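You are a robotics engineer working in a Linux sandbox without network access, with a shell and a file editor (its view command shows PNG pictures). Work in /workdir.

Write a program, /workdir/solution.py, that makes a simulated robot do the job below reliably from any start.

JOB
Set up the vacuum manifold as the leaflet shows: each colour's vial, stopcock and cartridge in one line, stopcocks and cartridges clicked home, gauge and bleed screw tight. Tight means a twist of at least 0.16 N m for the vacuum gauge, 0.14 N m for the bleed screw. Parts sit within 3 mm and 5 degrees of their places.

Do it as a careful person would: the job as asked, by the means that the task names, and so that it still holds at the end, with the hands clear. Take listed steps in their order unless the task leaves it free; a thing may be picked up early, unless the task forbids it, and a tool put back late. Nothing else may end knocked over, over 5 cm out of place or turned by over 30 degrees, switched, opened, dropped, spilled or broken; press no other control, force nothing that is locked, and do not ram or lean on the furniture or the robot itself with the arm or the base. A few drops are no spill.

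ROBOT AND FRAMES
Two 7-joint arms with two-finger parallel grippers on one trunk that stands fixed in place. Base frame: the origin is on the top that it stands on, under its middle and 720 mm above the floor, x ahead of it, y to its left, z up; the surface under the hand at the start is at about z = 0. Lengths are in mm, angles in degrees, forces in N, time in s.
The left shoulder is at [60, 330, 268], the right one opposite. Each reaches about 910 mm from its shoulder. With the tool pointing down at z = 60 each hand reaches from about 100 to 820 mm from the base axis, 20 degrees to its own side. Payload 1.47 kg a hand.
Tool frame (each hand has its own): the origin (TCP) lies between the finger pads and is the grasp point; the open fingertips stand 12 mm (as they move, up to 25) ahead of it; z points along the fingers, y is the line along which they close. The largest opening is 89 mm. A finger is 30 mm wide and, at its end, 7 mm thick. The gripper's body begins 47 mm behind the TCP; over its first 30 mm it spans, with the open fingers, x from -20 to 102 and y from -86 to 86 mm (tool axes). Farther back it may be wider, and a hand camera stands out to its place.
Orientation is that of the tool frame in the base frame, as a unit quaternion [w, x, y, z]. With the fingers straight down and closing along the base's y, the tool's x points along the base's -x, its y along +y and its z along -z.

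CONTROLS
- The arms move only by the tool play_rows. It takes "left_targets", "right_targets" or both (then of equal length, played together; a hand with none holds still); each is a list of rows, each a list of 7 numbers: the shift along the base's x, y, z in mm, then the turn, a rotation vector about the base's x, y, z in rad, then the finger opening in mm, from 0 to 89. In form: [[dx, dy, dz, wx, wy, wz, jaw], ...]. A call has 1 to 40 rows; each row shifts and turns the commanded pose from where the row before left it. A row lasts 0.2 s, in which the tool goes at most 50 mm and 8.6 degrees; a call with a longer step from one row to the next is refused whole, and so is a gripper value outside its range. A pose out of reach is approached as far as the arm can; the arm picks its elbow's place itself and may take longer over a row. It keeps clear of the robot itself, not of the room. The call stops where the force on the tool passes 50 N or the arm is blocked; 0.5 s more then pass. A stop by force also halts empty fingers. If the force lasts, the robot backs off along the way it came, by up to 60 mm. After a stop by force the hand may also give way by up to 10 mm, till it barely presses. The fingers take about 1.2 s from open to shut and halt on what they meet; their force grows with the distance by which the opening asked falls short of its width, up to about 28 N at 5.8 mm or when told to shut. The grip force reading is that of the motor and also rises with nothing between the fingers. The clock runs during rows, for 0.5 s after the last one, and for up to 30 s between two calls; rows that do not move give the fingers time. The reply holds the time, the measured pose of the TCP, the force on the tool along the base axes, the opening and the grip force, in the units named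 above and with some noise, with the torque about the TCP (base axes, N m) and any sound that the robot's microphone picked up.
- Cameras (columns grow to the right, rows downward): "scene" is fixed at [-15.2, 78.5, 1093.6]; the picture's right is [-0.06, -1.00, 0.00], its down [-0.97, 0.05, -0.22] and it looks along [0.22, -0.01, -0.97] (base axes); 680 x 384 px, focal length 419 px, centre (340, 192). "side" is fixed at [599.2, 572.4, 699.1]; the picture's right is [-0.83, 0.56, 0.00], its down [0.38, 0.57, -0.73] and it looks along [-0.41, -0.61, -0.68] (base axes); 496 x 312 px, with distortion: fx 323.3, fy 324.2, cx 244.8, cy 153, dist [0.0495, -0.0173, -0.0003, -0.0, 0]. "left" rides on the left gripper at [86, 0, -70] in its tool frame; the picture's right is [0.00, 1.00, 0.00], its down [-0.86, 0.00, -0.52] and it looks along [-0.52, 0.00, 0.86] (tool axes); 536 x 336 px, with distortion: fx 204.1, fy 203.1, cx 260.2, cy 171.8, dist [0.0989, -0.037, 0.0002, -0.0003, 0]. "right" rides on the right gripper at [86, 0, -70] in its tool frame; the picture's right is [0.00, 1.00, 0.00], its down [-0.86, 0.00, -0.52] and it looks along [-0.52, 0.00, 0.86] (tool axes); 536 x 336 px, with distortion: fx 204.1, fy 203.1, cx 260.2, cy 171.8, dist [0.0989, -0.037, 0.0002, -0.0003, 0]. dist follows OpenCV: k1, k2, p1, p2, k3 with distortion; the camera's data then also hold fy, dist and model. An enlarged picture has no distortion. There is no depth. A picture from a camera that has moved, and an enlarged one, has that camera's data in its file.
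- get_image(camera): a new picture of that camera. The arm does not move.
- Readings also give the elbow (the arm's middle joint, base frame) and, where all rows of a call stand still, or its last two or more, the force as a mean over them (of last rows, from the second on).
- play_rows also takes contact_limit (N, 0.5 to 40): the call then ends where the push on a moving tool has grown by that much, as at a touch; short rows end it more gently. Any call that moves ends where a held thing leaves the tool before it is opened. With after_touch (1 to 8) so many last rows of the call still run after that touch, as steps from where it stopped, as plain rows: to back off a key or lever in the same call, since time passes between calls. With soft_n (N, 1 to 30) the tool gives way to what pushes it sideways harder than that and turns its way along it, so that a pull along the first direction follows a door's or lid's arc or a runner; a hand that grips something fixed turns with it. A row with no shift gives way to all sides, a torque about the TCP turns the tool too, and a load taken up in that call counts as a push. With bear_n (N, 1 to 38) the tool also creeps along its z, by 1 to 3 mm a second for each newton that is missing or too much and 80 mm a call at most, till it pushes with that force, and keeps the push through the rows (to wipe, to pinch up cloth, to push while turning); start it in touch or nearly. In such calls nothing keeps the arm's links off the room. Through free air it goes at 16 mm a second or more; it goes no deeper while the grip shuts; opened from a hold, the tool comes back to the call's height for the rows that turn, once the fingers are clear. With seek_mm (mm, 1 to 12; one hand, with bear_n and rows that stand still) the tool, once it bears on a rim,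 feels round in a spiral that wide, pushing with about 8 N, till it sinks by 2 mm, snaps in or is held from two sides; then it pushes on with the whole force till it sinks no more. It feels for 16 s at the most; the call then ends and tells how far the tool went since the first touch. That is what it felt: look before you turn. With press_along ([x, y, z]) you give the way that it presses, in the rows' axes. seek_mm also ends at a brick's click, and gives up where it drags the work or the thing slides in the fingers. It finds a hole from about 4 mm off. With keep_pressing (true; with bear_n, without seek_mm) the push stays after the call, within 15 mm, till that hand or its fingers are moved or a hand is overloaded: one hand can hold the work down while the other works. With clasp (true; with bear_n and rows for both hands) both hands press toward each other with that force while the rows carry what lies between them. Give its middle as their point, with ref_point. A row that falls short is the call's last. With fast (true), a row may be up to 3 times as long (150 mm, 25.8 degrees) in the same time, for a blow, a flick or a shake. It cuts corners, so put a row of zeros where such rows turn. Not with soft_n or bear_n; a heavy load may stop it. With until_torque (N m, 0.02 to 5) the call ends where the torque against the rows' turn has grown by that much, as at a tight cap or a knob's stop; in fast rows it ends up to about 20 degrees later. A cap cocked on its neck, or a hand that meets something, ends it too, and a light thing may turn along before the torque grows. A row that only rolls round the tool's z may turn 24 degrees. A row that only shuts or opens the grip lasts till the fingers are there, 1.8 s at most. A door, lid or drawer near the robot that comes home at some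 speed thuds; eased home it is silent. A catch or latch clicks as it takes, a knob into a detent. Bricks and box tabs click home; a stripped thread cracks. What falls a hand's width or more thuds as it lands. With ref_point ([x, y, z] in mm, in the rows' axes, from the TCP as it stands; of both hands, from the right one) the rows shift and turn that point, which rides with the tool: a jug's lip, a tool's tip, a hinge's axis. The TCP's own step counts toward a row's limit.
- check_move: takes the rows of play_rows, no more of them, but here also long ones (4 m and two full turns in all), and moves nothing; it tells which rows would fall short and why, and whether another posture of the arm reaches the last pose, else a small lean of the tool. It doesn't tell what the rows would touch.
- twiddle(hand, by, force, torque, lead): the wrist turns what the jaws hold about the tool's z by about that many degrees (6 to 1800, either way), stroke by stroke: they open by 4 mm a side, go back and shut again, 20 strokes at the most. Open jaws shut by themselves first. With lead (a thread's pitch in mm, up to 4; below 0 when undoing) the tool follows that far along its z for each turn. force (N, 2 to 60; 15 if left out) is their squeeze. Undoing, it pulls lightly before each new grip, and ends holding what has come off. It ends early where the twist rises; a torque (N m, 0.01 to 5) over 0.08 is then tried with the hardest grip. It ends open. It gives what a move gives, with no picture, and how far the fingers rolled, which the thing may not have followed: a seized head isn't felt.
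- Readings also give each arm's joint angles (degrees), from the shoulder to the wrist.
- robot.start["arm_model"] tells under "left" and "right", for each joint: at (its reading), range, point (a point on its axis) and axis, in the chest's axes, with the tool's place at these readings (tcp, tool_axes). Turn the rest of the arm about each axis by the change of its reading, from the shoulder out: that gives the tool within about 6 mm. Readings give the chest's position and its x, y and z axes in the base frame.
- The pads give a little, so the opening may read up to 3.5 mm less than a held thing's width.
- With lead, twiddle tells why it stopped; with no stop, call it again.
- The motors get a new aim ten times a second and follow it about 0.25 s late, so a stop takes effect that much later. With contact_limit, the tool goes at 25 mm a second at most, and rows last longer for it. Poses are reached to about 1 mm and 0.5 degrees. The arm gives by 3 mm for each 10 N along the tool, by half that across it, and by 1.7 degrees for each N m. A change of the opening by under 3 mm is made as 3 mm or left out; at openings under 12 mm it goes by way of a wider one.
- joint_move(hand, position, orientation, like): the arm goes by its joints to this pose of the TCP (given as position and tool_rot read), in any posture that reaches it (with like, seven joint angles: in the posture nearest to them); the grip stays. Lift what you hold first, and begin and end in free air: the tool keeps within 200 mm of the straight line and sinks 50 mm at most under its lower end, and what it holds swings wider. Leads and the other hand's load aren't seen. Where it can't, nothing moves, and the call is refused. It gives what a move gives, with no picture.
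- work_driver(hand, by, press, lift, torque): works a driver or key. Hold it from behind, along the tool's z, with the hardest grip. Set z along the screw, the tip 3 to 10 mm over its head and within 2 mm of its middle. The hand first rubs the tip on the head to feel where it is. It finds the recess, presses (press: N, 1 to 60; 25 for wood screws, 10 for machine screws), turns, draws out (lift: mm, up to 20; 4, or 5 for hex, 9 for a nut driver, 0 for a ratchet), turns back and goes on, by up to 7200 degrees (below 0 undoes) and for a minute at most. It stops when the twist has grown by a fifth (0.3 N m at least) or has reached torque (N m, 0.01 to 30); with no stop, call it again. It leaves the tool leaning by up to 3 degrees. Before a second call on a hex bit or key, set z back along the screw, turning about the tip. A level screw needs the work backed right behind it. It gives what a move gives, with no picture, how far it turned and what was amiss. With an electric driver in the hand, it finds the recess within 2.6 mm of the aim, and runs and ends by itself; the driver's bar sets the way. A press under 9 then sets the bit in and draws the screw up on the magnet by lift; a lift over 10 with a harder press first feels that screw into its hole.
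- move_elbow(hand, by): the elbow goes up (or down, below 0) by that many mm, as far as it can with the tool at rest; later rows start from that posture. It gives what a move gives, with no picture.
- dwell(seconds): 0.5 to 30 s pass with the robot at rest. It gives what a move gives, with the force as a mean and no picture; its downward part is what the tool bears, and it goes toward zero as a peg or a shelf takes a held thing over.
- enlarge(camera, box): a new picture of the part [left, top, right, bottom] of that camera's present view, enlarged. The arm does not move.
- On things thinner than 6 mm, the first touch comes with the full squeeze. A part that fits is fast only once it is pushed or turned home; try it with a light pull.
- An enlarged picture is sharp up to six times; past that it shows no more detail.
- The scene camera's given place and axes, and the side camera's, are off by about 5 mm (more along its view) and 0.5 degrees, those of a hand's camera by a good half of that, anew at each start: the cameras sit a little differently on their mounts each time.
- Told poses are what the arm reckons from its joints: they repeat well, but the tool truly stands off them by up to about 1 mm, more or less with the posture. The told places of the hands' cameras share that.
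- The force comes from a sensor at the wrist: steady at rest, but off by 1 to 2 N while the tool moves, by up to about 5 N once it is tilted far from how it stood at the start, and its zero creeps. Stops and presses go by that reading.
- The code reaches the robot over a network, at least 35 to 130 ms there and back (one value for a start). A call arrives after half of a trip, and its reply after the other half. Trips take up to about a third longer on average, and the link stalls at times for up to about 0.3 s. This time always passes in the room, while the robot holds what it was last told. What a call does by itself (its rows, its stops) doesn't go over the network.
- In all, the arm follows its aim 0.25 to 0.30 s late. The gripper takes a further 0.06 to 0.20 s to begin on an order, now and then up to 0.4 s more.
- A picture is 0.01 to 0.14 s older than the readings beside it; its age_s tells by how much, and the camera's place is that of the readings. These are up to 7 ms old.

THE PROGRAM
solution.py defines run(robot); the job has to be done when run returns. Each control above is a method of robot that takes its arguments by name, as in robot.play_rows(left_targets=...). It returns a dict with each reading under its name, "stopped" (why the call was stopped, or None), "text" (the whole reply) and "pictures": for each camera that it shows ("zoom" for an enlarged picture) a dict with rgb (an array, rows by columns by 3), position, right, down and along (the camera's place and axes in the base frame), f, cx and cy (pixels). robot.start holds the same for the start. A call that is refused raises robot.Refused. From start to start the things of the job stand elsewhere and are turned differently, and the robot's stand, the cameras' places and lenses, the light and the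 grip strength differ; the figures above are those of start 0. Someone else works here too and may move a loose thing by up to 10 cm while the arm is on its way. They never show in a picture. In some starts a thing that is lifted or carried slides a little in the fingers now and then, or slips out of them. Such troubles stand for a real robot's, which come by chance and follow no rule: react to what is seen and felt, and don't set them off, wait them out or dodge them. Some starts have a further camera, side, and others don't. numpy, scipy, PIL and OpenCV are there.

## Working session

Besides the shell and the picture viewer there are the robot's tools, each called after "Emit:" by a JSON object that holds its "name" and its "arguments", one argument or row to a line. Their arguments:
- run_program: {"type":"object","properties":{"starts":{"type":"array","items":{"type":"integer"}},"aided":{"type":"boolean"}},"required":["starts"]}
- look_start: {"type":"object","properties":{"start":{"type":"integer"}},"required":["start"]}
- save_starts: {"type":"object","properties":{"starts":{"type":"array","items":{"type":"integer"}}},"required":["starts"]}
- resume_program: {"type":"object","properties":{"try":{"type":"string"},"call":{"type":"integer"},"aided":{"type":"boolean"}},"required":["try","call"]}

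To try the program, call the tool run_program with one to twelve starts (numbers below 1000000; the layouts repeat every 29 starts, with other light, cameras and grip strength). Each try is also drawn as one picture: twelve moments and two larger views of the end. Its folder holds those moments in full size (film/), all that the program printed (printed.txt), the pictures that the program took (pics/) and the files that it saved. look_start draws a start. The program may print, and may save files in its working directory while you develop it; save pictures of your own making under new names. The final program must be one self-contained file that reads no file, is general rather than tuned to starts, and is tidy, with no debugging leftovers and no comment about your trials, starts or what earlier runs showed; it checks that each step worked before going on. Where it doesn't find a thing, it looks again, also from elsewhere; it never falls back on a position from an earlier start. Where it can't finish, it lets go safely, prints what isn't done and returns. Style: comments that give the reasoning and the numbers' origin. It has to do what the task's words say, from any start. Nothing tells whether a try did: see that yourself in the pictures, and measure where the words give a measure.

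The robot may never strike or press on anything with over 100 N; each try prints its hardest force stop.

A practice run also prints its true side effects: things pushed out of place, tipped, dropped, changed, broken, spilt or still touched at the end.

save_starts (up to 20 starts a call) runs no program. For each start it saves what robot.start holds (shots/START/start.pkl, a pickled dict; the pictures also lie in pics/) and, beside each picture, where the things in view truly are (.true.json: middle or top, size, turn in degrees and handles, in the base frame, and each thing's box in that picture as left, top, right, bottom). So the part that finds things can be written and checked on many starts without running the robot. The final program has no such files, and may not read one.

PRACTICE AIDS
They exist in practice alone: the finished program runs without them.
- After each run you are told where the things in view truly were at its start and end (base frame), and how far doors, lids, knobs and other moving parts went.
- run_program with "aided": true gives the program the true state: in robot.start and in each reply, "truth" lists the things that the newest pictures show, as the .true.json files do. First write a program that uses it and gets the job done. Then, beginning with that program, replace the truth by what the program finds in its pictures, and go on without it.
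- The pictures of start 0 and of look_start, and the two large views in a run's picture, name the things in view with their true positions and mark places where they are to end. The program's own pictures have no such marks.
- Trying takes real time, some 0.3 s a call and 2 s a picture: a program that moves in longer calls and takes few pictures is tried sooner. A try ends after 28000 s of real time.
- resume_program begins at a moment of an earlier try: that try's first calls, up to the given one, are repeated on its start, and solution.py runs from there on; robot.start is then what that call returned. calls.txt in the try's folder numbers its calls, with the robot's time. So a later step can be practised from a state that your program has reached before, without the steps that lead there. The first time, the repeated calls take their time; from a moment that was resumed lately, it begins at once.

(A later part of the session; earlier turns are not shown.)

```bash
cd /workdir && cat dev/src/05_scout.py
```

```text
# ---------------------------------------------------------------------------------------------
# Finding things
# ---------------------------------------------------------------------------------------------

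BENCH = ((-60, 700), (-760, 820))       # the part of the bench that the arms can reach, x and y
SURE = 0.5                              # a fit to the wrong patch seldom meets half its edges


def turned_copies(pose, axis, angles, about=(0, 0, 0)):
    """The pose turned by each angle round an axis in the base frame, through a point of its own."""
    pivot = place(pose, about)
    return [frame(pivot) @ frame(axes=turn(axis, a)) @ frame(-pivot) @ pose for a in angles]


class Scout:
    """Keeps the room's things up to date from the hand cameras."""

    def __init__(self, room, arms):
        self.room, self.arms = room, arms
        self.tank = Thing("tank", TANK)
        self.holders = [Thing("fittings holder", FITTINGS_HOLDER), Thing("vial holder", VIAL_HOLDER)]
        self.leaflets = [Thing("leaflet", LEAFLET) for _ in range(2)]
        self.wall = Thing("wall", Shape(Solid((0, 300), (-1500, 1500), (0, 1500))))
        self.lid = Part("lid")
        self.parts = ([Part(kind, c) for kind in ("vial", "stopcock", "cartridge") for c in COLOURS]
                      + [Part("gauge"), Part("bleed")])
        self.home = set()       # the parts that have been set in
        room.things += [self.wall, self.tank, self.lid, *self.holders, *self.leaflets, *self.parts]

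    def loose(self):
        return [p for p in self.parts if p not in self.home and all(p is not a.load for a in self.arms)]

    def seat(self, part, spin):
        """The part's pose when it is home."""
        return self.tank.pose @ frame(part.line + part.seat * Z, turn(Z, spin))

    def screens(self):
        """What is known well enough to count on its hiding what lies behind it."""
        return [t for t in dict.fromkeys((self.tank, self.lid, *self.holders, *self.home)) if t.pose is not None]

    # -- in pictures

    def find_line(self, thing, views):
        """The tank or the lid, from any two of its coloured places at the right distance."""
        floor = LID_HEIGHT if thing in self.home else 0
        heights = dict.fromkeys(COLOURS, RING_HEIGHT if thing is self.tank else floor + PORT_HEIGHT - 4)
        for part in self.home if thing is self.tank or floor else ():       # these stand on its places
            if part.colour:
                heights[part.colour] = max(heights[part.colour], part.seat + part.spot)
        found = []
        for view in views:
            spots = [(LINE[c], view.at_height(ray, heights[c]) * (1, 1, 0)) for c in COLOURS for ray in view.patches(c)]
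            poses = []
            for (a, p), (b, q) in itertools.combinations(spots, 2):
                if a[0] < b[0] and abs(norm(q - p) / (b[0] - a[0]) - 1) < 0.15:
                    axes = axes_along(Z, q - p)
                    poses.append(frame(((p + q) - axes @ (a + b)) / 2 + floor * Z, axes))
            found += [fit([view], thing.shape, pose, LEVEL, screens=self.home) for pose in poses[:40]]
        score, pose = max(found, key=lambda f: f[0], default=(0, None))
        note('find_line', thing.name, score, pose)  # DEV
        return pose if score > 0.4 else None

    def find_furniture(self, views):
        """The leaflets by their bright lower edges, the fittings holder by its outline."""
        holder, feet, plates = self.holders[0], [], []
        foot = Solid((-1, 1), (-210, 210), (0, 0))
        for view in views:
            for pose in view.outlines(foot, "white", ((380, 800), (-1150, 750)), 4, range(-12, 13, 2), 6,
                                      lambda normal: normal[0] < 0):
                face = pose @ frame(axes=turn(Z, -90) @ turn(X, LEAFLET_SLOPE))
                along = [shifted(face, face[:3, 0] * k) for k in range(-120, 121, 15)]
                feet.append(fit([view], LEAFLET, along, LEVEL, reaches=(10, 8, 5, 3))[1])
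            for pose in view.outlines(holder.shape.solids[0], "dark", BENCH, 4, range(0, 180, 5), 4):
                plates += turned_copies(pose, Z, (0, 90, 180, 270))
        feet = [fit(views, LEAFLET, pose, LEVEL, reaches=(8, 5, 3)) for pose in feet]
        for leaflet in self.leaflets:
            score, pose = max(feet, key=lambda f: f[0], default=(0, None))
            if score > 0.08:
                leaflet.pose = pose
                feet = [f for f in feet if abs(f[1][1, 3] - pose[1, 3]) > 400]
            note('leaflet', score, pose)  # DEV
        # The leaflets are tents, 193 mm deep, that stand against the wall.
        self.wall.pose = frame(X * (min([t.pose[0, 3] for t in self.leaflets if t.pose is not None] + [510]) + 180))
        if plates:
            score, pose = fit(views, holder.shape, plates, LEVEL, reaches=(8, 8, 5, 3, 2))
            holder.pose = pose if score > 0.25 else holder.pose
            note('holder', score, pose)  # DEV

    def floors(self, view, ray):
        """The heights that a part seen along this ray may rest on; none if the ray ends out of
        reach, on a leaflet, on the wall or on the robot."""
        way = np.linspace(view.eye, view.at_height(ray, 12), 100)
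        if min(norm((way[-1] - arm.shoulder)[:2]) for arm in self.arms) > 760:
            return []
        for thing in self.leaflets + self.room.things[:5]:
            if thing.pose is not None and thing.distance(way).min() < -4:
                return []
        tops = [(self.holders[0], 16), (self.holders[1], 25), (self.tank, RING_HEIGHT), (self.lid, 14)]
        heights = [(t, t.pose[2, 3] + top) for t, top in tops if t.pose is not None]
        return [0] + [h for t, h in heights if t.distance(view.at_height(ray, h - 2)) < 0]

    def resting(self, part, spot_at, floors):
        """For each way to rest, the poses to try; spot_at gives the spot's place for its height."""
        for (axes, height), floor in itertools.product(part.rests, floors):
            if floor + height >= 0:
                spot = floor + height + axes[2, 2] * part.spot
                if abs(axes[2, 2]) < 0.9 or part.kind == "stopcock":
                    yield [frame(spot_at(spot) - part.spot * a[:, 2], a)
                           for a in (turn(Z, yaw) @ axes for yaw in range(0, 360, 30))]
                else:       # seen from above, a patch's middle tells its height only roughly
                    yield [frame([*spot_at(spot + k)[:2], floor + height], axes) for k in (-9, -3, 3, 9)]

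    def rays(self, part, view):
        """Rays to whatever might be this part."""
        if part.colour:
            return view.patches(part.colour)
        corners = [view.at_height(view.ray(c), 0)[:2] for c in itertools.product(*zip((0, 0), view.size))]
        area = np.clip(np.array([np.min(corners, 0), np.max(corners, 0)]).T, *np.array(BENCH).T[..., None])
        if np.diff(area).min() < 50:
            return []
        top = part.shape.solids[-1]
        rounds = view.outlines(top, "any", area, 1.25, count=int(np.prod(np.diff(area)) / 5e4) + 4)
        rays = [unit(place(pose, top.middle) - view.eye) for pose in rounds]
        if part.kind == "gauge":    # on its side it shows its brass stem, 20 mm from the drum's middle
            rays += [unit(view.at_height(ray, 20) + turn(Z, yaw) @ X * 20 - view.eye)
                     for ray in view.patches("yellow") for yaw in range(0, 360, 30)
                     if feature(view.sample(view.pixel(view.at_height(ray, 20) + turn(Z, yaw) @ X * 17)[None, None]),
                                "dark") > feature(np.median(view.rgb[::8, ::8], (0, 1)), "dark") + 3]
        return rays

    def sightings(self, part, views):
        """Where the part may rest, best first: a merit, the pose, and the line of sight to it."""
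        found = []
        for k, view in enumerate(views):
            for ray in self.rays(part, view):
                for poses in self.resting(part, lambda height: view.at_height(ray, height), self.floors(view, ray)):
                    score, pose = fit([view], part.shape, poses, LEVEL, reaches=(6, 5, 3, 1.5))
                    found.append((score, pose, k))
        rated = []
        for score, pose, k in found:
            # Only the right way to rest puts the part in the same place in another view too.
            support = max([s for s, other, j in found if j != k and norm(other[:3, 3] - pose[:3, 3]) < 7] + [0])
            spot = place(pose, part.spot * Z)
            rated.append((score + 0.5 * support, pose,
                          spot + np.arange(-60, 200, 3.0)[:, None] * unit(views[k].eye - spot)))
        best = []
        for sighting in sorted(rated, key=lambda r: -r[0]):
            if len(best) < 8 and all(norm(place(sighting[1] - b[1], part.shape.middle)) > 20 for b in best):
                best.append(sighting)
        return best

    def find_leads(self, parts, views):
        """Give each part the likeliest resting poses that the views suggest, best first.

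        A patch in a picture is one thing only, so parts that look alike are sought together, and
        the part with the clearest lead claims its patch first.
        """
        rivals = {p: self.sightings(p, views) for p in self.loose() if p.colour in [q.colour for q in parts]}
        taken = [t for t in (self.tank, self.lid, *self.home) if t.pose is not None]
        while rivals:
            ranked = {part: sorted([(merit - 0.5 * any(self.explains(t, part, way) for t in taken), pose)
                                    for merit, pose, way in seen] + [(0, None)] * 2, key=lambda r: -r[0])
                      for part, seen in rivals.items()}
            part = max(ranked, key=lambda p: 2 * ranked[p][0][0] - ranked[p][1][0])
            part.leads = [pose for merit, pose in ranked[part][:3] if merit > 0.3]
            taken += [Thing(part.name, part.shape, pose) for pose in part.leads[:1]]
            note('leads', part.name, [(round(float(m), 2), place(p, part.shape.middle).round().tolist()) for m, p in ranked[part][:3] if p is not None])  # DEV
            del rivals[part]

    @staticmethod
    def explains(thing, part, way):
        """Whether this line of sight meets the thing where it might be mistaken for the part."""
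        if norm(way - thing.middle).min() > thing.shape.radius + 5:
            return False
        local = place(inverse(thing.pose), way)
        return any(s.distance(local).min() < 3 for s in thing.shape.solids
                   if not part.colour or s.look == part.colour)

    def spots(self, part, views):
        """Where the part's spot may be: where both views' rays meet, or where either sees it rest."""
        if not part.colour:
            return [place(s[1], part.spot * Z) for view in views for s in self.sightings(part, [view])[:2]]
        (a, b), found = views, []
        for u, v in itertools.product(a.patches(part.colour), b.patches(part.colour)):
            (s, t), *_ = np.linalg.lstsq(np.c_[u, -v], b.eye - a.eye, rcond=None)
            spot = (a.eye + s * u + b.eye + t * v) / 2
            if norm(a.eye + s * u - spot) < 4 and -5 < spot[2] < 200:
                found.append(spot)
        return found

    def locate(self, part, views):
        """The part's pose from two views, however it lies; or None."""
        slants = [turn(Z, yaw) @ turn(X, slope) for slope in range(0, 181, 30)
                  for yaw in range(0, 360, 30 if slope % 180 else 360)]
        rolls = range(0, 360, 60 if part.kind == "stopcock" else 360)
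        known = [t for t in (self.tank, self.lid, *self.home) if t.pose is not None]
        screens, found = self.screens(), []
        for spot in self.spots(part, views):
            poses = [frame(spot - axes[:, 2] * part.spot, axes @ turn(Z, roll))
                     for axes in slants for roll in rolls]
            score, pose = fit(views, part.shape, poses, screens=screens)
            ways = [spot + np.arange(-15, 15, 3.0)[:, None] * unit(v.eye - spot) for v in views]
            twice = any(all(self.explains(t, part, way) for way in ways) for t in known)
            found.append((score - 0.2 * twice, pose))
        score, pose = max(found, key=lambda f: f[0], default=(0, None))
        if pose is None:
            return None
        # A plain rest, where it agrees, is the more exact: the bench's height is known.
        spot = place(pose, part.spot * Z)
        floors = self.floors(views[0], unit(spot - views[0].eye)) or [0]
        poses = sum(self.resting(part, lambda height: np.r_[spot[:2], height], floors), [])
        rest_score, rest = fit(views, part.shape, poses, LEVEL, screens=screens)
        agrees = angle(rest[:3, 2], pose[:3, 2]) < 12 and norm(place(rest, part.spot * Z) - spot) < 3.5
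        note('locate', part.name, score, pose, rest_score, rest)  # DEV
        if agrees or rest_score > score - 0.06:
            score, pose = max(score, rest_score), rest
        elif part.kind == "stopcock":
            # A lever that is out of sight would suit any picture, but it can't be in the bench.
            rolled = [p for p in turned_copies(pose, pose[:3, 2], range(0, 360, 15))
                      if place(p, (11, 0, 16))[2] > 1]
            pose = fit(views, part.shape, rolled or [pose], screens=screens, reaches=(2, 2, 1.2))[1]
        return pose if score > SURE else None

    def track(self, thing, views, stray=LEVEL, least=SURE):
        """Correct a pose that is nearly known; says whether the thing is still there."""
        poses = [shifted(thing.pose, step) for step in (0 * X, 5 * X, -5 * X, 5 * Y, -5 * Y)]
        score, pose = fit(views, thing.shape, poses, stray, screens=self.screens())
        note('track', thing.name, score, pose, 'moved', norm(place(pose, thing.shape.middle) - thing.middle), error(thing, pose))  # DEV
        if score > least:
            thing.pose = pose
        return score > least

    def calibrate(self, views):
        """Find how each hand camera truly sits, from the tank's rings seen from all round.

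        The unknowns are each camera's shift and turn, the tank's place, and for each view a
        small shift of its own for the arm's error. Their spreads are those stated for the robot.
        """
        cameras, tank = [arm.camera for arm in self.arms], self.tank
        spreads = np.r_[np.tile(np.r_[3, 3, 4, np.radians([0.35] * 3)], 2), 30, 30, 1, [0.5] * 3 * len(views)]
        total = np.zeros(len(spreads))
        for reach in (12, 10, 8, 5, 3, 2, 1.2, 1.2):
            normal, pull = np.diag(spreads ** -2.0), -total / spreads ** 2
            for k, view in enumerate(views):
                own = slice(15 + 3 * k, 18 + 3 * k)
                _, points, across, offset, sure, step, _ = find_edges(
                    view, TANK, shifted(tank.pose, total[own])[None], reach)
                slope, c, axes = np.zeros((len(points), len(spreads))), 6 * cameras.index(view.camera), view.pose[:3, :3]
                slope[:, c:c + 6] = -np.c_[across @ axes, np.cross(points - view.eye, across) @ axes]
                slope[:, 12:15] = np.c_[across[:, :2], np.cross(points - tank.middle, across)[:, 2]]
                slope[:, own] = across
                weight = sure ** 2 / (1 + (offset / (2 * step)) ** 2) ** 2 / (2 * step) ** 2
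                normal += slope.T @ (weight[:, None] * slope)
                pull += slope.T @ (weight * offset)
            move = np.linalg.solve(normal, pull)
            total += move
            for camera, m in zip(cameras, move[:12].reshape(2, 6)):
                camera.correction = camera.correction @ frame(m[:3], Rotation.from_rotvec(m[3:]).as_matrix())
            tank.pose = frame(tank.pose[:3, 3] + (*move[12:14], 0), turn(Z, np.degrees(move[14])) @ tank.pose[:3, :3])
        note('calib', total[:3], np.degrees(total[3:6]), total[6:9], np.degrees(total[9:12]), tank.pose, total[15:])  # DEV

    # -- with the arms

    def go_and_see(self, arm, point, wish=lambda tool, sight: 0, through=(), reach=260, slant=25):
        """Bring the arm's camera to where it sees the point well; says whether it could.

        wish adds a cost for a tool pose and for the line from the point to the camera, which is
        best slant degrees off the upright. The point stays within 32 degrees of the tool's z, where
        the fingers never hide it.
        """
        options, now = [], arm.pose
        for yaw, lean, inward, aside in itertools.product(range(0, 360, 30), (0, 22, -18, -36), (6, 32), (-25, 0, 25)):
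            axes = pointing_down(yaw, lean)
            sight = -axes @ unit([-np.tan(np.radians(inward)), np.tan(np.radians(aside)), 1])
            tool = frame(point + reach * sight - axes @ CAMERA_PLACE, axes)
            cost = wish(tool, sight) + abs(lean) / 50 + abs(angle(sight, Z) - slant) / 40
            if cost < np.inf and angle(sight, Z) < slant + 23:
                effort = norm(tool[:3, 3] - now[:3, 3]) / 500 + angle(axes[:, 0], now[:3, 0]) / 150
                options.append((cost + effort, cost, tool, sight))
        usable, outline = [], arm.outline()
        for _, cost, tool, sight in sorted(options, key=lambda o: o[0]):
            way = point + np.arange(20, reach, 10.0)[:, None] * sight
            sight_gap, points = self.room.distance(way, through).min(), place(tool, outline)
            if sight_gap > 2 and points[:, 2].min() > 110 and self.room.distance(points, (arm.load,)).min() > 18:
                q = arm.posture(tool)
                if q is not None:
                    cost += max(22 - sight_gap, 0) / 6 + arm.strain(q) + 0.4 * np.abs(q - arm.joints).max()
                    usable.append((cost, q, way))
            if len(usable) == 24:
                break
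        for _, q, way in sorted(usable, key=lambda u: u[0])[:4]:
            try:
                if arm.other.clearance_from(way) < 70 and not arm.other.load:
                    arm.other.park()
                arm.travel(q)
                return True
            except NoWay:
                continue
        return False

    def overview(self, arm, y, yaw):
        """A wide view from over the leaflet's height; the camera looks across the bench's middle."""
        toward_camera = pointing_down(yaw)[:, 0]
        for draw in (0, 0.3, 0.6):      # nearer to the easy spot in front of the arm, if need be
            spot = (1 - draw) * (np.array([350, y, 435]) + 80 * toward_camera) + draw * (arm.shoulder + (340, 0, 160))
            q = arm.posture(frame(spot, pointing_down(yaw)))
            if q is not None:
                try:
                    if arm.other.clearance_from(spot[None]) < 250 and not arm.other.load:
                        arm.other.park()
                    arm.travel(q)
                    break
                except NoWay:
                    continue
        return arm.camera.panorama()

    def overviews(self, round_):
        """Two wide views by each free hand. Each round takes them from other places."""
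        middle = 0 if self.tank.pose is None else self.tank.pose[1, 3] - 55
        spread, yaws = ((240, (180, 0)), (400, (150, 30)), (120, (230, 310)))[round_ % 3]
        return [self.overview(arm, middle + arm.side * spread, yaw)
                for yaw in yaws for arm in self.arms if not arm.load]

    def survey(self):
        """Find everything and calibrate the cameras; says whether the tank was found."""
        views = []
        for round_ in range(3):
            views += self.overviews(round_)
            self.tank.pose = self.find_line(self.tank, views)
            if self.tank.pose is not None:
                break
        else:
            return False
        self.find_furniture(views)
        self.lid.pose = self.find_line(self.lid, views)
        close, rings = [], place(self.tank.pose, (0, -6, RING_HEIGHT))
        for arm in self.arms:
            # A camera's offset turns with the hand, so it shows between views of unlike heading.
            headings = [X, -X]
            for _ in range(4):
                def new_heading(tool, sight):
                    steep = abs(sight @ self.tank.pose[:3, 1]) < 0.35      # over the long walls
                    return 2 * (not steep) - min(angle(tool[:3, 0], h) for h in headings) / 15
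                if self.go_and_see(arm, rings, new_heading, (self.tank,), 230):
                    close.append(arm.camera.look(rings, 190))
                    headings.append(arm.pose[:3, 0])
        self.calibrate(views + close)
        self.find_furniture(views)
        self.lid.pose = self.find_line(self.lid, views)
        self.take_stock(views)
        return True

    def take_stock(self, views):
        """Put each loose part where the wide views suggest, and the vials' holder under them."""
        self.find_leads(self.loose(), views)
        for part in self.loose():
            part.pose = part.leads[0] if part.leads else None
        feet = [p.pose[:3, 3] for p in self.loose() if p.kind == "vial" and p.pose is not None and p.pose[2, 2] > 0.9]
        if len(feet) > 1:
            holder, axes = self.holders[1], axes_along(Z, np.linalg.svd(feet - np.mean(feet, 0))[2][0])
            poses = [frame(np.mean(feet, 0) * (1, 1, 0) + k * axes[:, 0], axes) for k in (0, -23, 23)]
            holder.pose = max((fit([v], holder.shape, poses, LEVEL) for v in views), key=lambda f: f[0])[1]
            note('vial holder', holder.pose, poses[0])  # DEV

    def close_views(self, arm, point, through, span=150):
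        """Two views of a point, at least 28 degrees apart so that they tell its height."""
        views = []

        def apart(tool, sight):
            return np.inf if any(angle(sight, v.eye - point) < 28 for v in views) else 0

        for _ in range(2):
            for eye in (arm, arm.other):
                if not eye.load and self.go_and_see(eye, point, apart, through):
                    views.append(eye.camera.look(point, span))
                    break
        return views

    def examine(self, part, arm):
        """Find the part exactly: where it was last, then round there, then on the whole bench."""
        for round_ in range(4):
            guesses = ([part.pose] if part.pose is not None else []) + part.leads
            visited = []
            while guesses and len(visited) < 4:
                part.pose = guesses.pop(0)
                point = part.middle
                if any(norm(point - v) < 25 for v in visited):
                    continue
                visited.append(point)
                views = self.close_views(arm, point, (part,), 260 if part is self.lid else 150)
                if len(views) < 2:
                    continue
                pose = self.find_line(part, views) if part is self.lid else self.locate(part, views)
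                if pose is not None:
                    part.pose, part.leads = pose, []
                    self.check_neighbours(part, views)
                    return
                # It may have been moved by a hand's width or have rolled, so look wider from here.
                wide = views[-1].camera.look(point, 420)
                guesses = self.guesses(part, [wide]) + guesses
            part.pose = None
            if round_ < 3:
                part.leads = self.guesses(part, self.overviews(round_))
        raise Setback(f"the {part.name} can't be found")

    def guesses(self, part, views):
        if part is self.lid:
            return [pose for pose in [self.find_line(part, views)] if pose is not None]
        self.find_leads([part], views)
        return part.leads[:2]

    def check_neighbours(self, part, views):
        """The fingers pass within millimetres of what lies next to the part, so refit that too."""
        for thing in self.loose() + self.holders:
            if thing is part or thing.pose is None or thing.distance(part.middle) > part.shape.radius + 45:
                continue
            if thing in self.holders:
                self.track(thing, views, (3, 3, 0.05, 0.05, 0.05, 1), 0.25)
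            elif all(v.shows(thing.middle) for v in views):
                pose = self.locate(thing, views)
                thing.pose = thing.pose if pose is None else pose


    # -- the manifold, and what a hand holds

    def follow(self, arm, point):
        """Correct the manifold's pose from where the arm is; it is loose, and may have been moved."""
        top = self.lid if self.lid in self.home else self.tank
        before = top.pose
        if not self.track(top, [arm.camera.look(point, 170)], least=0.3):
            for round_ in range(4):
                pose = self.find_line(top, self.overviews(round_ - 1) if round_ else [arm.camera.panorama()])
                if pose is not None:
                    top.pose = pose
                    break
            else:
                raise Setback(f"the {top.name} can't be found")
            before = None
        self.tank.pose = levelled(top.pose, 0)
        for part in self.home:
            part.pose = self.seat(part, part.spins[0])
        if before is None or norm(place(top.pose @ inverse(before), point) - point) > 8:
            raise Setback("the manifold has moved")

    def fit_grip(self, arm, views):
        """Correct the held part's pose in the hand; gives how far its ends were off, or None.

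        Between flat pads it can only slide along them and swivel about the line of closing. One
        view tells little along its own line of sight, so that way it is then left as it is.
        """
        part, tool = arm.load, arm.pose
        pose = tool @ arm.grip
        axes = axes_along(views[0].eye - place(pose, part.shape.middle), tool[:3, 1])
        single = len(views) == 1 and part is not self.lid
        stray = (1, 6, 0.2, 10, 1, 1) if single else (1.5, 6, 6, 10, 3, 3)
        poses = [shifted(p, k * axes[:, 1]) for k in (0, -5, 5)
                 for p in turned_copies(pose, tool[:3, 1], (0, -12, 12, -25, 25), part.stem + part.length * Z)]
        if part.kind == "stopcock" and not single:
            poses += turned_copies(pose, pose[:3, 2], (-40, -25, -12, 12, 25, 40))
        screens = self.screens()
        score, found = fit(views, part.shape, pose, stray, axes, screens, (3, 2, 1.2))
        other_score, other = fit(views, part.shape, poses, stray, axes, screens)
        if other_score > score + 0.08:
            score, found = other_score, other
        if len(part.spins) > 1:     # a round part shows no turn about its axis
            found = frame(found[:3, 3], axes_along(found[:3, 2], pose[:3, 0]))
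        ends = np.array([(0, 0, 0), (0, 0, part.length)])
        note('fit_grip', part.name, len(views), score, 'tip,top moved', place(inverse(tool) @ found, ends) - place(arm.grip, ends), 'grip', inverse(tool) @ found, error(part, found))  # DEV
        if score < 0.33:
            return None
        arm.grip = inverse(tool) @ found
        return norm(place(found, ends) - place(pose, ends)).max()

    def look_at_load(self, eye, arm):
        return eye.camera.look(place(arm.pose @ arm.grip, arm.load.shape.middle), 2 * arm.load.shape.radius + 45)

    def check_grip(self, arm):
        """See how the part sits in the hand. If it has slid, the other camera gives the depth."""
        grip, views = arm.grip, [self.look_at_load(arm, arm)]
        moved = self.fit_grip(arm, views)
        if moved is None or (moved > 2 and arm.load is not self.lid):
            point = place(arm.pose @ grip, 6 * Z)

            def from_the_side(tool, sight):
                hidden = hand_shape(arm.gap)[0].distance(
                    place(inverse(arm.pose), point + np.arange(5, 200, 5)[:, None] * sight)).min() < 2
                return np.inf if hidden else 3 * abs(sight @ unit(views[0].eye - point))

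            if self.go_and_see(arm.other, point, from_the_side, reach=290, slant=50):
                arm.grip = grip
                moved = self.fit_grip(arm, [self.look_at_load(eye, arm) for eye in (arm, arm.other)])
                arm.other.park()
        if moved is None:
            raise Setback(f"the {arm.load.name} isn't seen in the hand")
```

```bash
cd /workdir && cat dev/src/06_plan.py
```

```text
# ---------------------------------------------------------------------------------------------
# Choosing grips and poses
# ---------------------------------------------------------------------------------------------

TORQUES = {"gauge": 0.22, "bleed": 0.20}    # N m: those asked for, and 0.06 for the sensor's error
ROOMY = 7                                   # how far each open finger stands off the part
LIFT = 28                                   # takes a part out of the deepest hole, the vials' 20 mm
PITCHES = (0, 6, -6, 12, -12, 20, -20, 30, -30, 42, -42, 55, -55)   # at 55 the hand nears the bench


def cheapest(options, patience=150000):
    """The best of many options, of which only the promising ones are worked out; or None.

    Each option is a generator that yields its costs one by one, the quickly known first; a cost
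    below 0 counts as none. It ends by returning its plan, a list of finer options, or nothing if
    it proves impossible.
    """
    order = itertools.count()
    queue = [(0, next(order), option) for option in options]
    while queue and next(order) < patience:
        cost, rank, option = heapq.heappop(queue)
        try:
            heapq.heappush(queue, (cost + max(next(option), 0), rank, option))
        except StopIteration as end:
            if isinstance(end.value, SimpleNamespace):
                end.value.cost = cost
                return end.value
            for finer in end.value or ():
                heapq.heappush(queue, (cost, next(order), finer))
    return None


def hold(part, axes, tips):
    """What the fingers get with these axes and their tips' middle here, both in the part's frame.

    Gives the grip, the width, how long the line of contact is, and how far the pads' nearest and
    farthest edges lie from the part's top; None if they miss or would meet something wider first.
    Pads that close askew to the axis only have to cover the part's middle.
    """
    skin, askew = (part.skin - tips) @ axes, abs(axes[2, 1]) > 0.05
    for start, end, width in [(part.spot - 1, part.spot + 1, 80)] if askew else part.grips:
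        under = (np.abs(skin[:, :2]) < (15.5, width / 2 + 12)).all(1) & (skin[:, 2] < 0.5)
        heights = np.arange(start, end + 0.1, 0.5)
        line = (part.stem + heights[:, None] * Z - tips) @ axes
        inside = np.min([16 - np.abs(line[:, 0]), -line[:, 2], 32 + line[:, 2]], 0)     # the pad's edges
        met = heights[inside > 2]
        if len(met) > 4 and under.any() and np.ptp(skin[under, 1]) < width + 1.5:
            low, high = skin[under, 1].min(), skin[under, 1].max()
            tool = frame(tips + axes @ (0, (low + high) / 2, -finger_reach(high - low)), axes)
            return SimpleNamespace(
                grip=inverse(tool), width=high - low, depth=part.length - met[0] + 2,
                contact=min(2 * inside.min(), 16 - np.abs(line[:, 0]).max()) if askew else np.ptp(met),
                bare=part.length - part.skin[under, 2].max())
    return None


def top_hold(part, roll, depth):
    return hold(part, pointing_down(roll), part.stem + (part.length - depth) * Z)


class Planner:
    """Works out how to pick a part up, pass it over, set it in or lay it aside."""

    def __init__(self, scout):
        self.scout, self.room, self.arms = scout, scout.room, scout.arms
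        self.failures = []      # part, arm and tool pose of each attempt that went wrong
        self.known = {}         # slow answers, which hold till something is moved

    def once(self, key, work):
            self.known[key] = work()

    def postures(self, arm, way):
        """The postures down a way that leads out; ways within about 12 mm share them."""
        key = tuple(np.round(np.r_[way[0][:3, :2].ravel() * 20, way[0][:3, 3] / 12, way[-1][2, 3] / 12]))
        return self.once((arm, key), lambda: arm.postures(way[::-1]))

    def clearance(self, tool, points, part):
        return self.room.distance(place(tool, points), (part,), 20).min()

    def way_out(self, tool, points, part, step):
        """Poses from the tool's out to free air, by this step and then up; and their clearance."""
        way = [tool, shifted(tool, step)]
        gaps = [self.clearance(shifted(tool, step * k), points, part)
                for k in np.linspace(0, 1, int(norm(step) / 14) + 2)]
        for rise in range(18, 150, 18):
            if gaps[-1] > 14 or min(gaps) < 0 or (rise > 75 and gaps[-1] > 8):
                break
            way.append(shifted(way[1], rise * Z))
            gaps.append(self.clearance(way[-1], points, part))
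        return way[:2] + way[-1:], min(gaps)

    def distrust(self, part, arm, tool):
        """A cost for trying again what has gone wrong before."""
        return sum(1.5 for p, a, t in self.failures if p is part and a is arm
                   and norm(t[:3, 3] - tool[:3, 3]) < 40 and angle(t[:3, :3].T, tool[:3, :3].T).max() < 20)

    @staticmethod
    def slant_limit(part):
        """A screw is turned about the tool's axis. Other parts may be held somewhat aslant."""
        return 5 if part.kind in TORQUES else 31

    def seating(self, arm, part, grip, width):
        """How the arm sets the part in with this grip, or None."""
        if angle(grip[:3, 2], -Z) > self.slant_limit(part):
            return None
        points = hand_shape(width + 2 * ROOMY)[1]
        rise = max(part.seat + part.mouth, 92) - part.seat + 20       # over its hole and the tank's rim
        # Round parts get their turn from the hand: count it from the line along which that closes.
        start = np.degrees(np.arctan2(grip[1, 0], grip[1, 1])) if len(part.spins) > 1 else 0

        def option(spin):
            tool = self.scout.seat(part, spin) @ inverse(grip)
            # Best with the fingers closing along the tank or across it, as they then have most room.
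            yield abs((self.scout.tank.pose[:3, :3].T @ tool[:3, 1])[:2].prod()) + self.distrust(part, arm, tool)
            way, gap = self.way_out(tool, points, part, rise * Z)
            if gap < 1.5:
                return None
            yield 0.4 * (6 - gap)
            q = self.postures(arm, way)
            if q is None:
                return None
            yield arm.strain(q[-1]) - 0.3
            return SimpleNamespace(spin=spin, way=way, posture=q[0])

        return cheapest(option(start + spin) for spin in part.spins)

    def meeting(self, giver, part, grip, width):
        """Where and how the other hand takes the part over by its top, or None."""
        taker, (giver_shape, giver_points) = giver.other, hand_shape(width + 2 * ROOMY)

        def option(roll, depth):
            yield 0.15 * (part.head - depth)
            held = self.once((part, roll, depth), lambda: top_hold(part, roll, depth))
            # Pads that close along the stopcock's lever turn it square to them.
            yield 1.5 * (part.kind == "stopcock" and held.width < 16)
            relative, (shape, points) = grip @ inverse(held.grip), hand_shape(held.width + 2 * ROOMY)
            # The cameras see the part best, and are least in the way, from opposite sides.
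            yield 0.4 * (1 - relative[2, 0])
            if min(giver_shape.distance(place(relative, points)).min(),
                   shape.distance(place(inverse(relative), giver_points)).min()) < 1.8:
                return None
            seating = self.once((taker, part, roll * (len(part.spins) == 1)),
                                lambda: self.seating(taker, part, held.grip, held.width))
            if seating is None:
                return None
            yield 0.5 * (seating.cost - 0.5)
            return list(self.venues(giver, part, grip, giver_points, held, relative))

        rolls = range(0, 360, 90 if part.kind == "stopcock" else 30)
        return cheapest((option(roll, depth) for roll in rolls for depth in range(part.head, 5, -2)), 25000)

    def venues(self, giver, part, grip, points, held, relative):
        """Options for the two hands to meet: in a V, each from its own side, low over the bench."""
        taker, taking = giver.other, hand_shape(held.width + 2 * ROOMY)[1]
        # The V in the giver's frame: z is its middle, and x leads from the giver to the taker.
        vee = frame(place(grip, part.shape.middle), axes_along(-Z - relative[:3, 2] + 1e-3 * X, Z - relative[:3, 2]))

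        def by_spot(spot):
            # What slips out should fall on the bench, and not far.
            over_tank = self.scout.tank.distance(np.array([*spot[:2], 50])) < 50
            yield abs(spot[0] - 330) / 200 + abs(spot[1]) / 400 + (spot[2] - 170) / 200 + 0.6 * over_tank
            return [by_turns(spot, *turns) for turns in itertools.product((0, 30, -30), (0, 30, -30), (0, 20, -20))
                    if np.count_nonzero(turns) < 3]

        def by_turns(spot, lean, yaw, tip):
            yield (abs(lean) + abs(yaw) + 1.5 * abs(tip)) / 60
            tool = frame(spot, turn(Z, yaw - 90 * giver.side) @ turn(X, lean) @ turn(Y, tip)) @ inverse(vee)
            goal = tool @ relative
            before, after = goal @ frame(-110 * Z), tool @ frame(-80 * Z)
            for pose, hand in ((tool, points), (goal, taking), (before, taking), (after, points)):
                if self.clearance(pose, hand[::3], part) < 20 or place(pose, hand)[:, 2].min() < 60:
                    return None
            yield self.distrust(part, giver, tool)
            ours = self.postures(giver, [after, tool])
            theirs = ours and taker.postures([before, goal], ours[0])
            if not theirs:
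                return None
            yield 0.5 * (giver.strain(ours[0]) + taker.strain(theirs[1]) - 2)
            return SimpleNamespace(held=held, postures=(ours[0], theirs[0]), tool=tool)

        return map(by_spot, itertools.product((330, 400, 260), range(-200, 201, 100), (170, 240, 320)))

    def picking(self, part, aside=False):
        """The best way to pick the part up where it lies, with what has to follow; or None."""
        pose, axis = part.pose, part.pose[:3, 2]
        standing, floor = abs(axis[2]) > 0.95, max(place(pose, part.skin)[:, 2].min(), 0)
        plain = top_hold(part, 90, part.head)
        setters = [] if aside else [arm for arm in self.arms if part.kind in ("stopcock", "lid")
                                    or self.seating(arm, part, plain.grip, plain.width)]

        def by_direction(key, closing):
            if abs(closing[2]) > 0.44:      # beyond 26 degrees the lower finger can't get round the part
                return None
            ahead = turn(closing, key[1]) @ unit(closing * closing[2] - Z)
            yield (angle(ahead, -Z) / 28) ** 2 + 3 * abs(closing[2])
            axes, slant = np.stack([np.cross(closing, ahead), closing, ahead], 1), angle(ahead, -axis)
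            along = abs(closing @ axis)
            # A part that is held askew may twist in the fingers, the more so the less square it is.
            uses = [("lay aside", 8 + 4 * along * np.sqrt(1.001 - along ** 2), self.arms)]
            if along < 0.05 and slant < self.slant_limit(part):
                uses.append(("set in", slant / 20, setters))
            if along < 0.05 and slant > 60:
                uses.append(("pass", 1.5, [arm.other for arm in setters]))
            return [by_use(key, axes, margin, *use) for use in uses if use[2] for margin in (ROOMY, 3.5)]

        def by_use(key, axes, margin, use, cost, arms):
            yield cost + 0.2 * (ROOMY - margin)
            # The pads' middle is tried along the axis or, where they close askew, across the part.
            if abs(axes[:, 1] @ axis) < 0.05:
                width, span = part.grips[-1][2], part.length / 2 + 14
                anchors = place(pose, part.stem + (part.length / 2 + np.arange(-1, 1, 0.05)[:, None] * span) * Z)
            else:
                width = part.length
                anchors = place(pose, part.spot * Z) + np.arange(-14, 15, 2)[:, None] * unit(np.cross(axes[:, 1], Z))
            # The pads reach up to 10 mm past the axis, and stay 1.2 mm over what the part rests on.
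            sag = 15 * abs(axes[2, 0]) + (width / 2 + margin + 7) * abs(axes[2, 1])
            past = np.minimum((anchors[:, 2:] - floor - 1.2 - sag) / -axes[2, 2], 10)
            return [by_place((*key, k), axes, margin, use, arms, tips)
                    for k, tips in enumerate(anchors + past * axes[:, 2])]

        def by_place(key, axes, margin, use, arms, tips):
            held = hold(part, pose[:3, :3].T @ axes, place(inverse(pose), tips))
            if held is None or (use == "pass" and held.bare < 8):
                return None
            yield 0.15 * (10 - held.contact)
            if use == "set in" or standing and axis[2] > 0:
                yield 0.1 * abs(held.depth - part.head)
            else:       # near its middle, and with room over its top for the other hand
                yield 0.02 * abs(part.length - held.bare - held.depth)
                yield 0.15 * (part.head + 3 - held.bare) * (use == "pass")
            tool, opening = pose @ inverse(held.grip), min(held.width + 2 * margin, 88)
            hand, points = hand_shape(opening)
            if self.clearance(tool, points, part) < 0.8 or hand.distance(place(held.grip, part.skin[::3])).min() < 1:
                return None
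            way, gap = self.way_out(tool, points, part, -65 * axes[:, 2])
            gap = min(gap, self.clearance(shifted(tool, LIFT * Z), points, part))
            if gap < 0.8:
                return None
            yield 0.4 * (6 - gap) + 1.0 * (gap < 2)
            sight = np.linspace(part.middle, place(way[1], CAMERA_PLACE), 20)[2:]
            yield 0.6 * (self.room.distance(sight, (part,)).min() < 3)
            plan = dict(use=use, grip=held.grip, width=held.width, opening=opening, way=way)
            return [by_arm(key, SimpleNamespace(arm=arm, **plan)) for arm in arms]

        def by_arm(key, plan):
            arm = plan.arm
            yield self.distrust(part, arm, plan.way[0]) + (arm.side * pose[1, 3] < 0) * min(abs(pose[1, 3]) / 500, 0.2)
            q = self.postures(arm, plan.way)
            if q is None:
                return None
            plan.posture = q[0]
            yield arm.strain(q[-1]) - 0.5
            if plan.use != "lay aside":
                work = self.seating if plan.use == "set in" else self.meeting
                alike = key[1:] if standing and len(part.spins) > 1 else key     # round parts have no heading
                sequel = self.once((arm, part, plan.use, alike), lambda: work(arm, part, plan.grip, plan.width))
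                if sequel is None:
                    return None
                yield 0.5 * (sequel.cost - 2)
            return plan

        if standing:
            rolls = {"lid": (90, 270), "stopcock": range(0, 360, 90)}.get(part.kind, range(0, 360, 15))
            closings = [turn(axis, roll) @ pose[:3, 0] for roll in rolls]
        else:
            # Across the axis. Where a wall leaves no room for that: end to end or, if stubby, any way.
            across = unit(np.cross(axis, Z))
            closings = [turn(axis, roll) @ across for roll in range(0, 360, 9)] + [axis, -axis]
            closings += [turn(Z, yaw) @ across for yaw in range(0, 360, 15) if yaw % 90 and part.length < 40]
        return cheapest(by_direction((k, pitch), closing) for k, closing in enumerate(closings) for pitch in PITCHES)

    def staging(self, arm):
        """Where the arm can lay its load down: on a clear patch that both hands reach. Or None."""
        part, points = arm.load, hand_shape(min(arm.gap + 2 * ROOMY, 89))[1]
        skin = place(arm.grip, part.skin[::3])
        # Lean the tool so that the part comes as near to a rest as it can.
        lean = min(range(-55, 56), key=lambda k: abs(k) / 20 + min(
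            abs(angle(pointing_down(0, k) @ arm.grip[:3, 2], Z) - angle(axes[:, 2], Z))
            for axes, height in part.rests if height >= 0))

        def by_spot(spot):
            yield norm(spot - (320, 0, 0)) / 250 + (110 - self.room.distance(spot[None], (part,), 110)[0]) / 25
            return [by_yaw(spot, yaw) for yaw in range(0, 360, 45)]

        def by_yaw(spot, yaw):
            axes = pointing_down(yaw, lean)
            lowest = min((skin @ axes[2]).min(), (points @ axes[2]).min() - 1)
            tool = frame((spot - axes @ skin.mean(0)) * (1, 1, 0) - lowest * Z, axes)
            way, gap = self.way_out(tool, np.r_[points, skin], part, 60 * Z)
            if gap < 6:
                return None
            yield 0.1 * (20 - gap) + self.distrust(part, arm, tool)
            q = self.postures(arm, way)
            if q is None:
                return None
            yield arm.strain(q[-1]) - 0.5 + 0.1 * np.abs(q[0] - arm.joints).max()
            return SimpleNamespace(way=way, posture=q[0])

        spots = np.array(list(itertools.product(range(160, 521, 30), range(-300, 301, 30), [8])), float)
        return cheapest(map(by_spot, spots))
```

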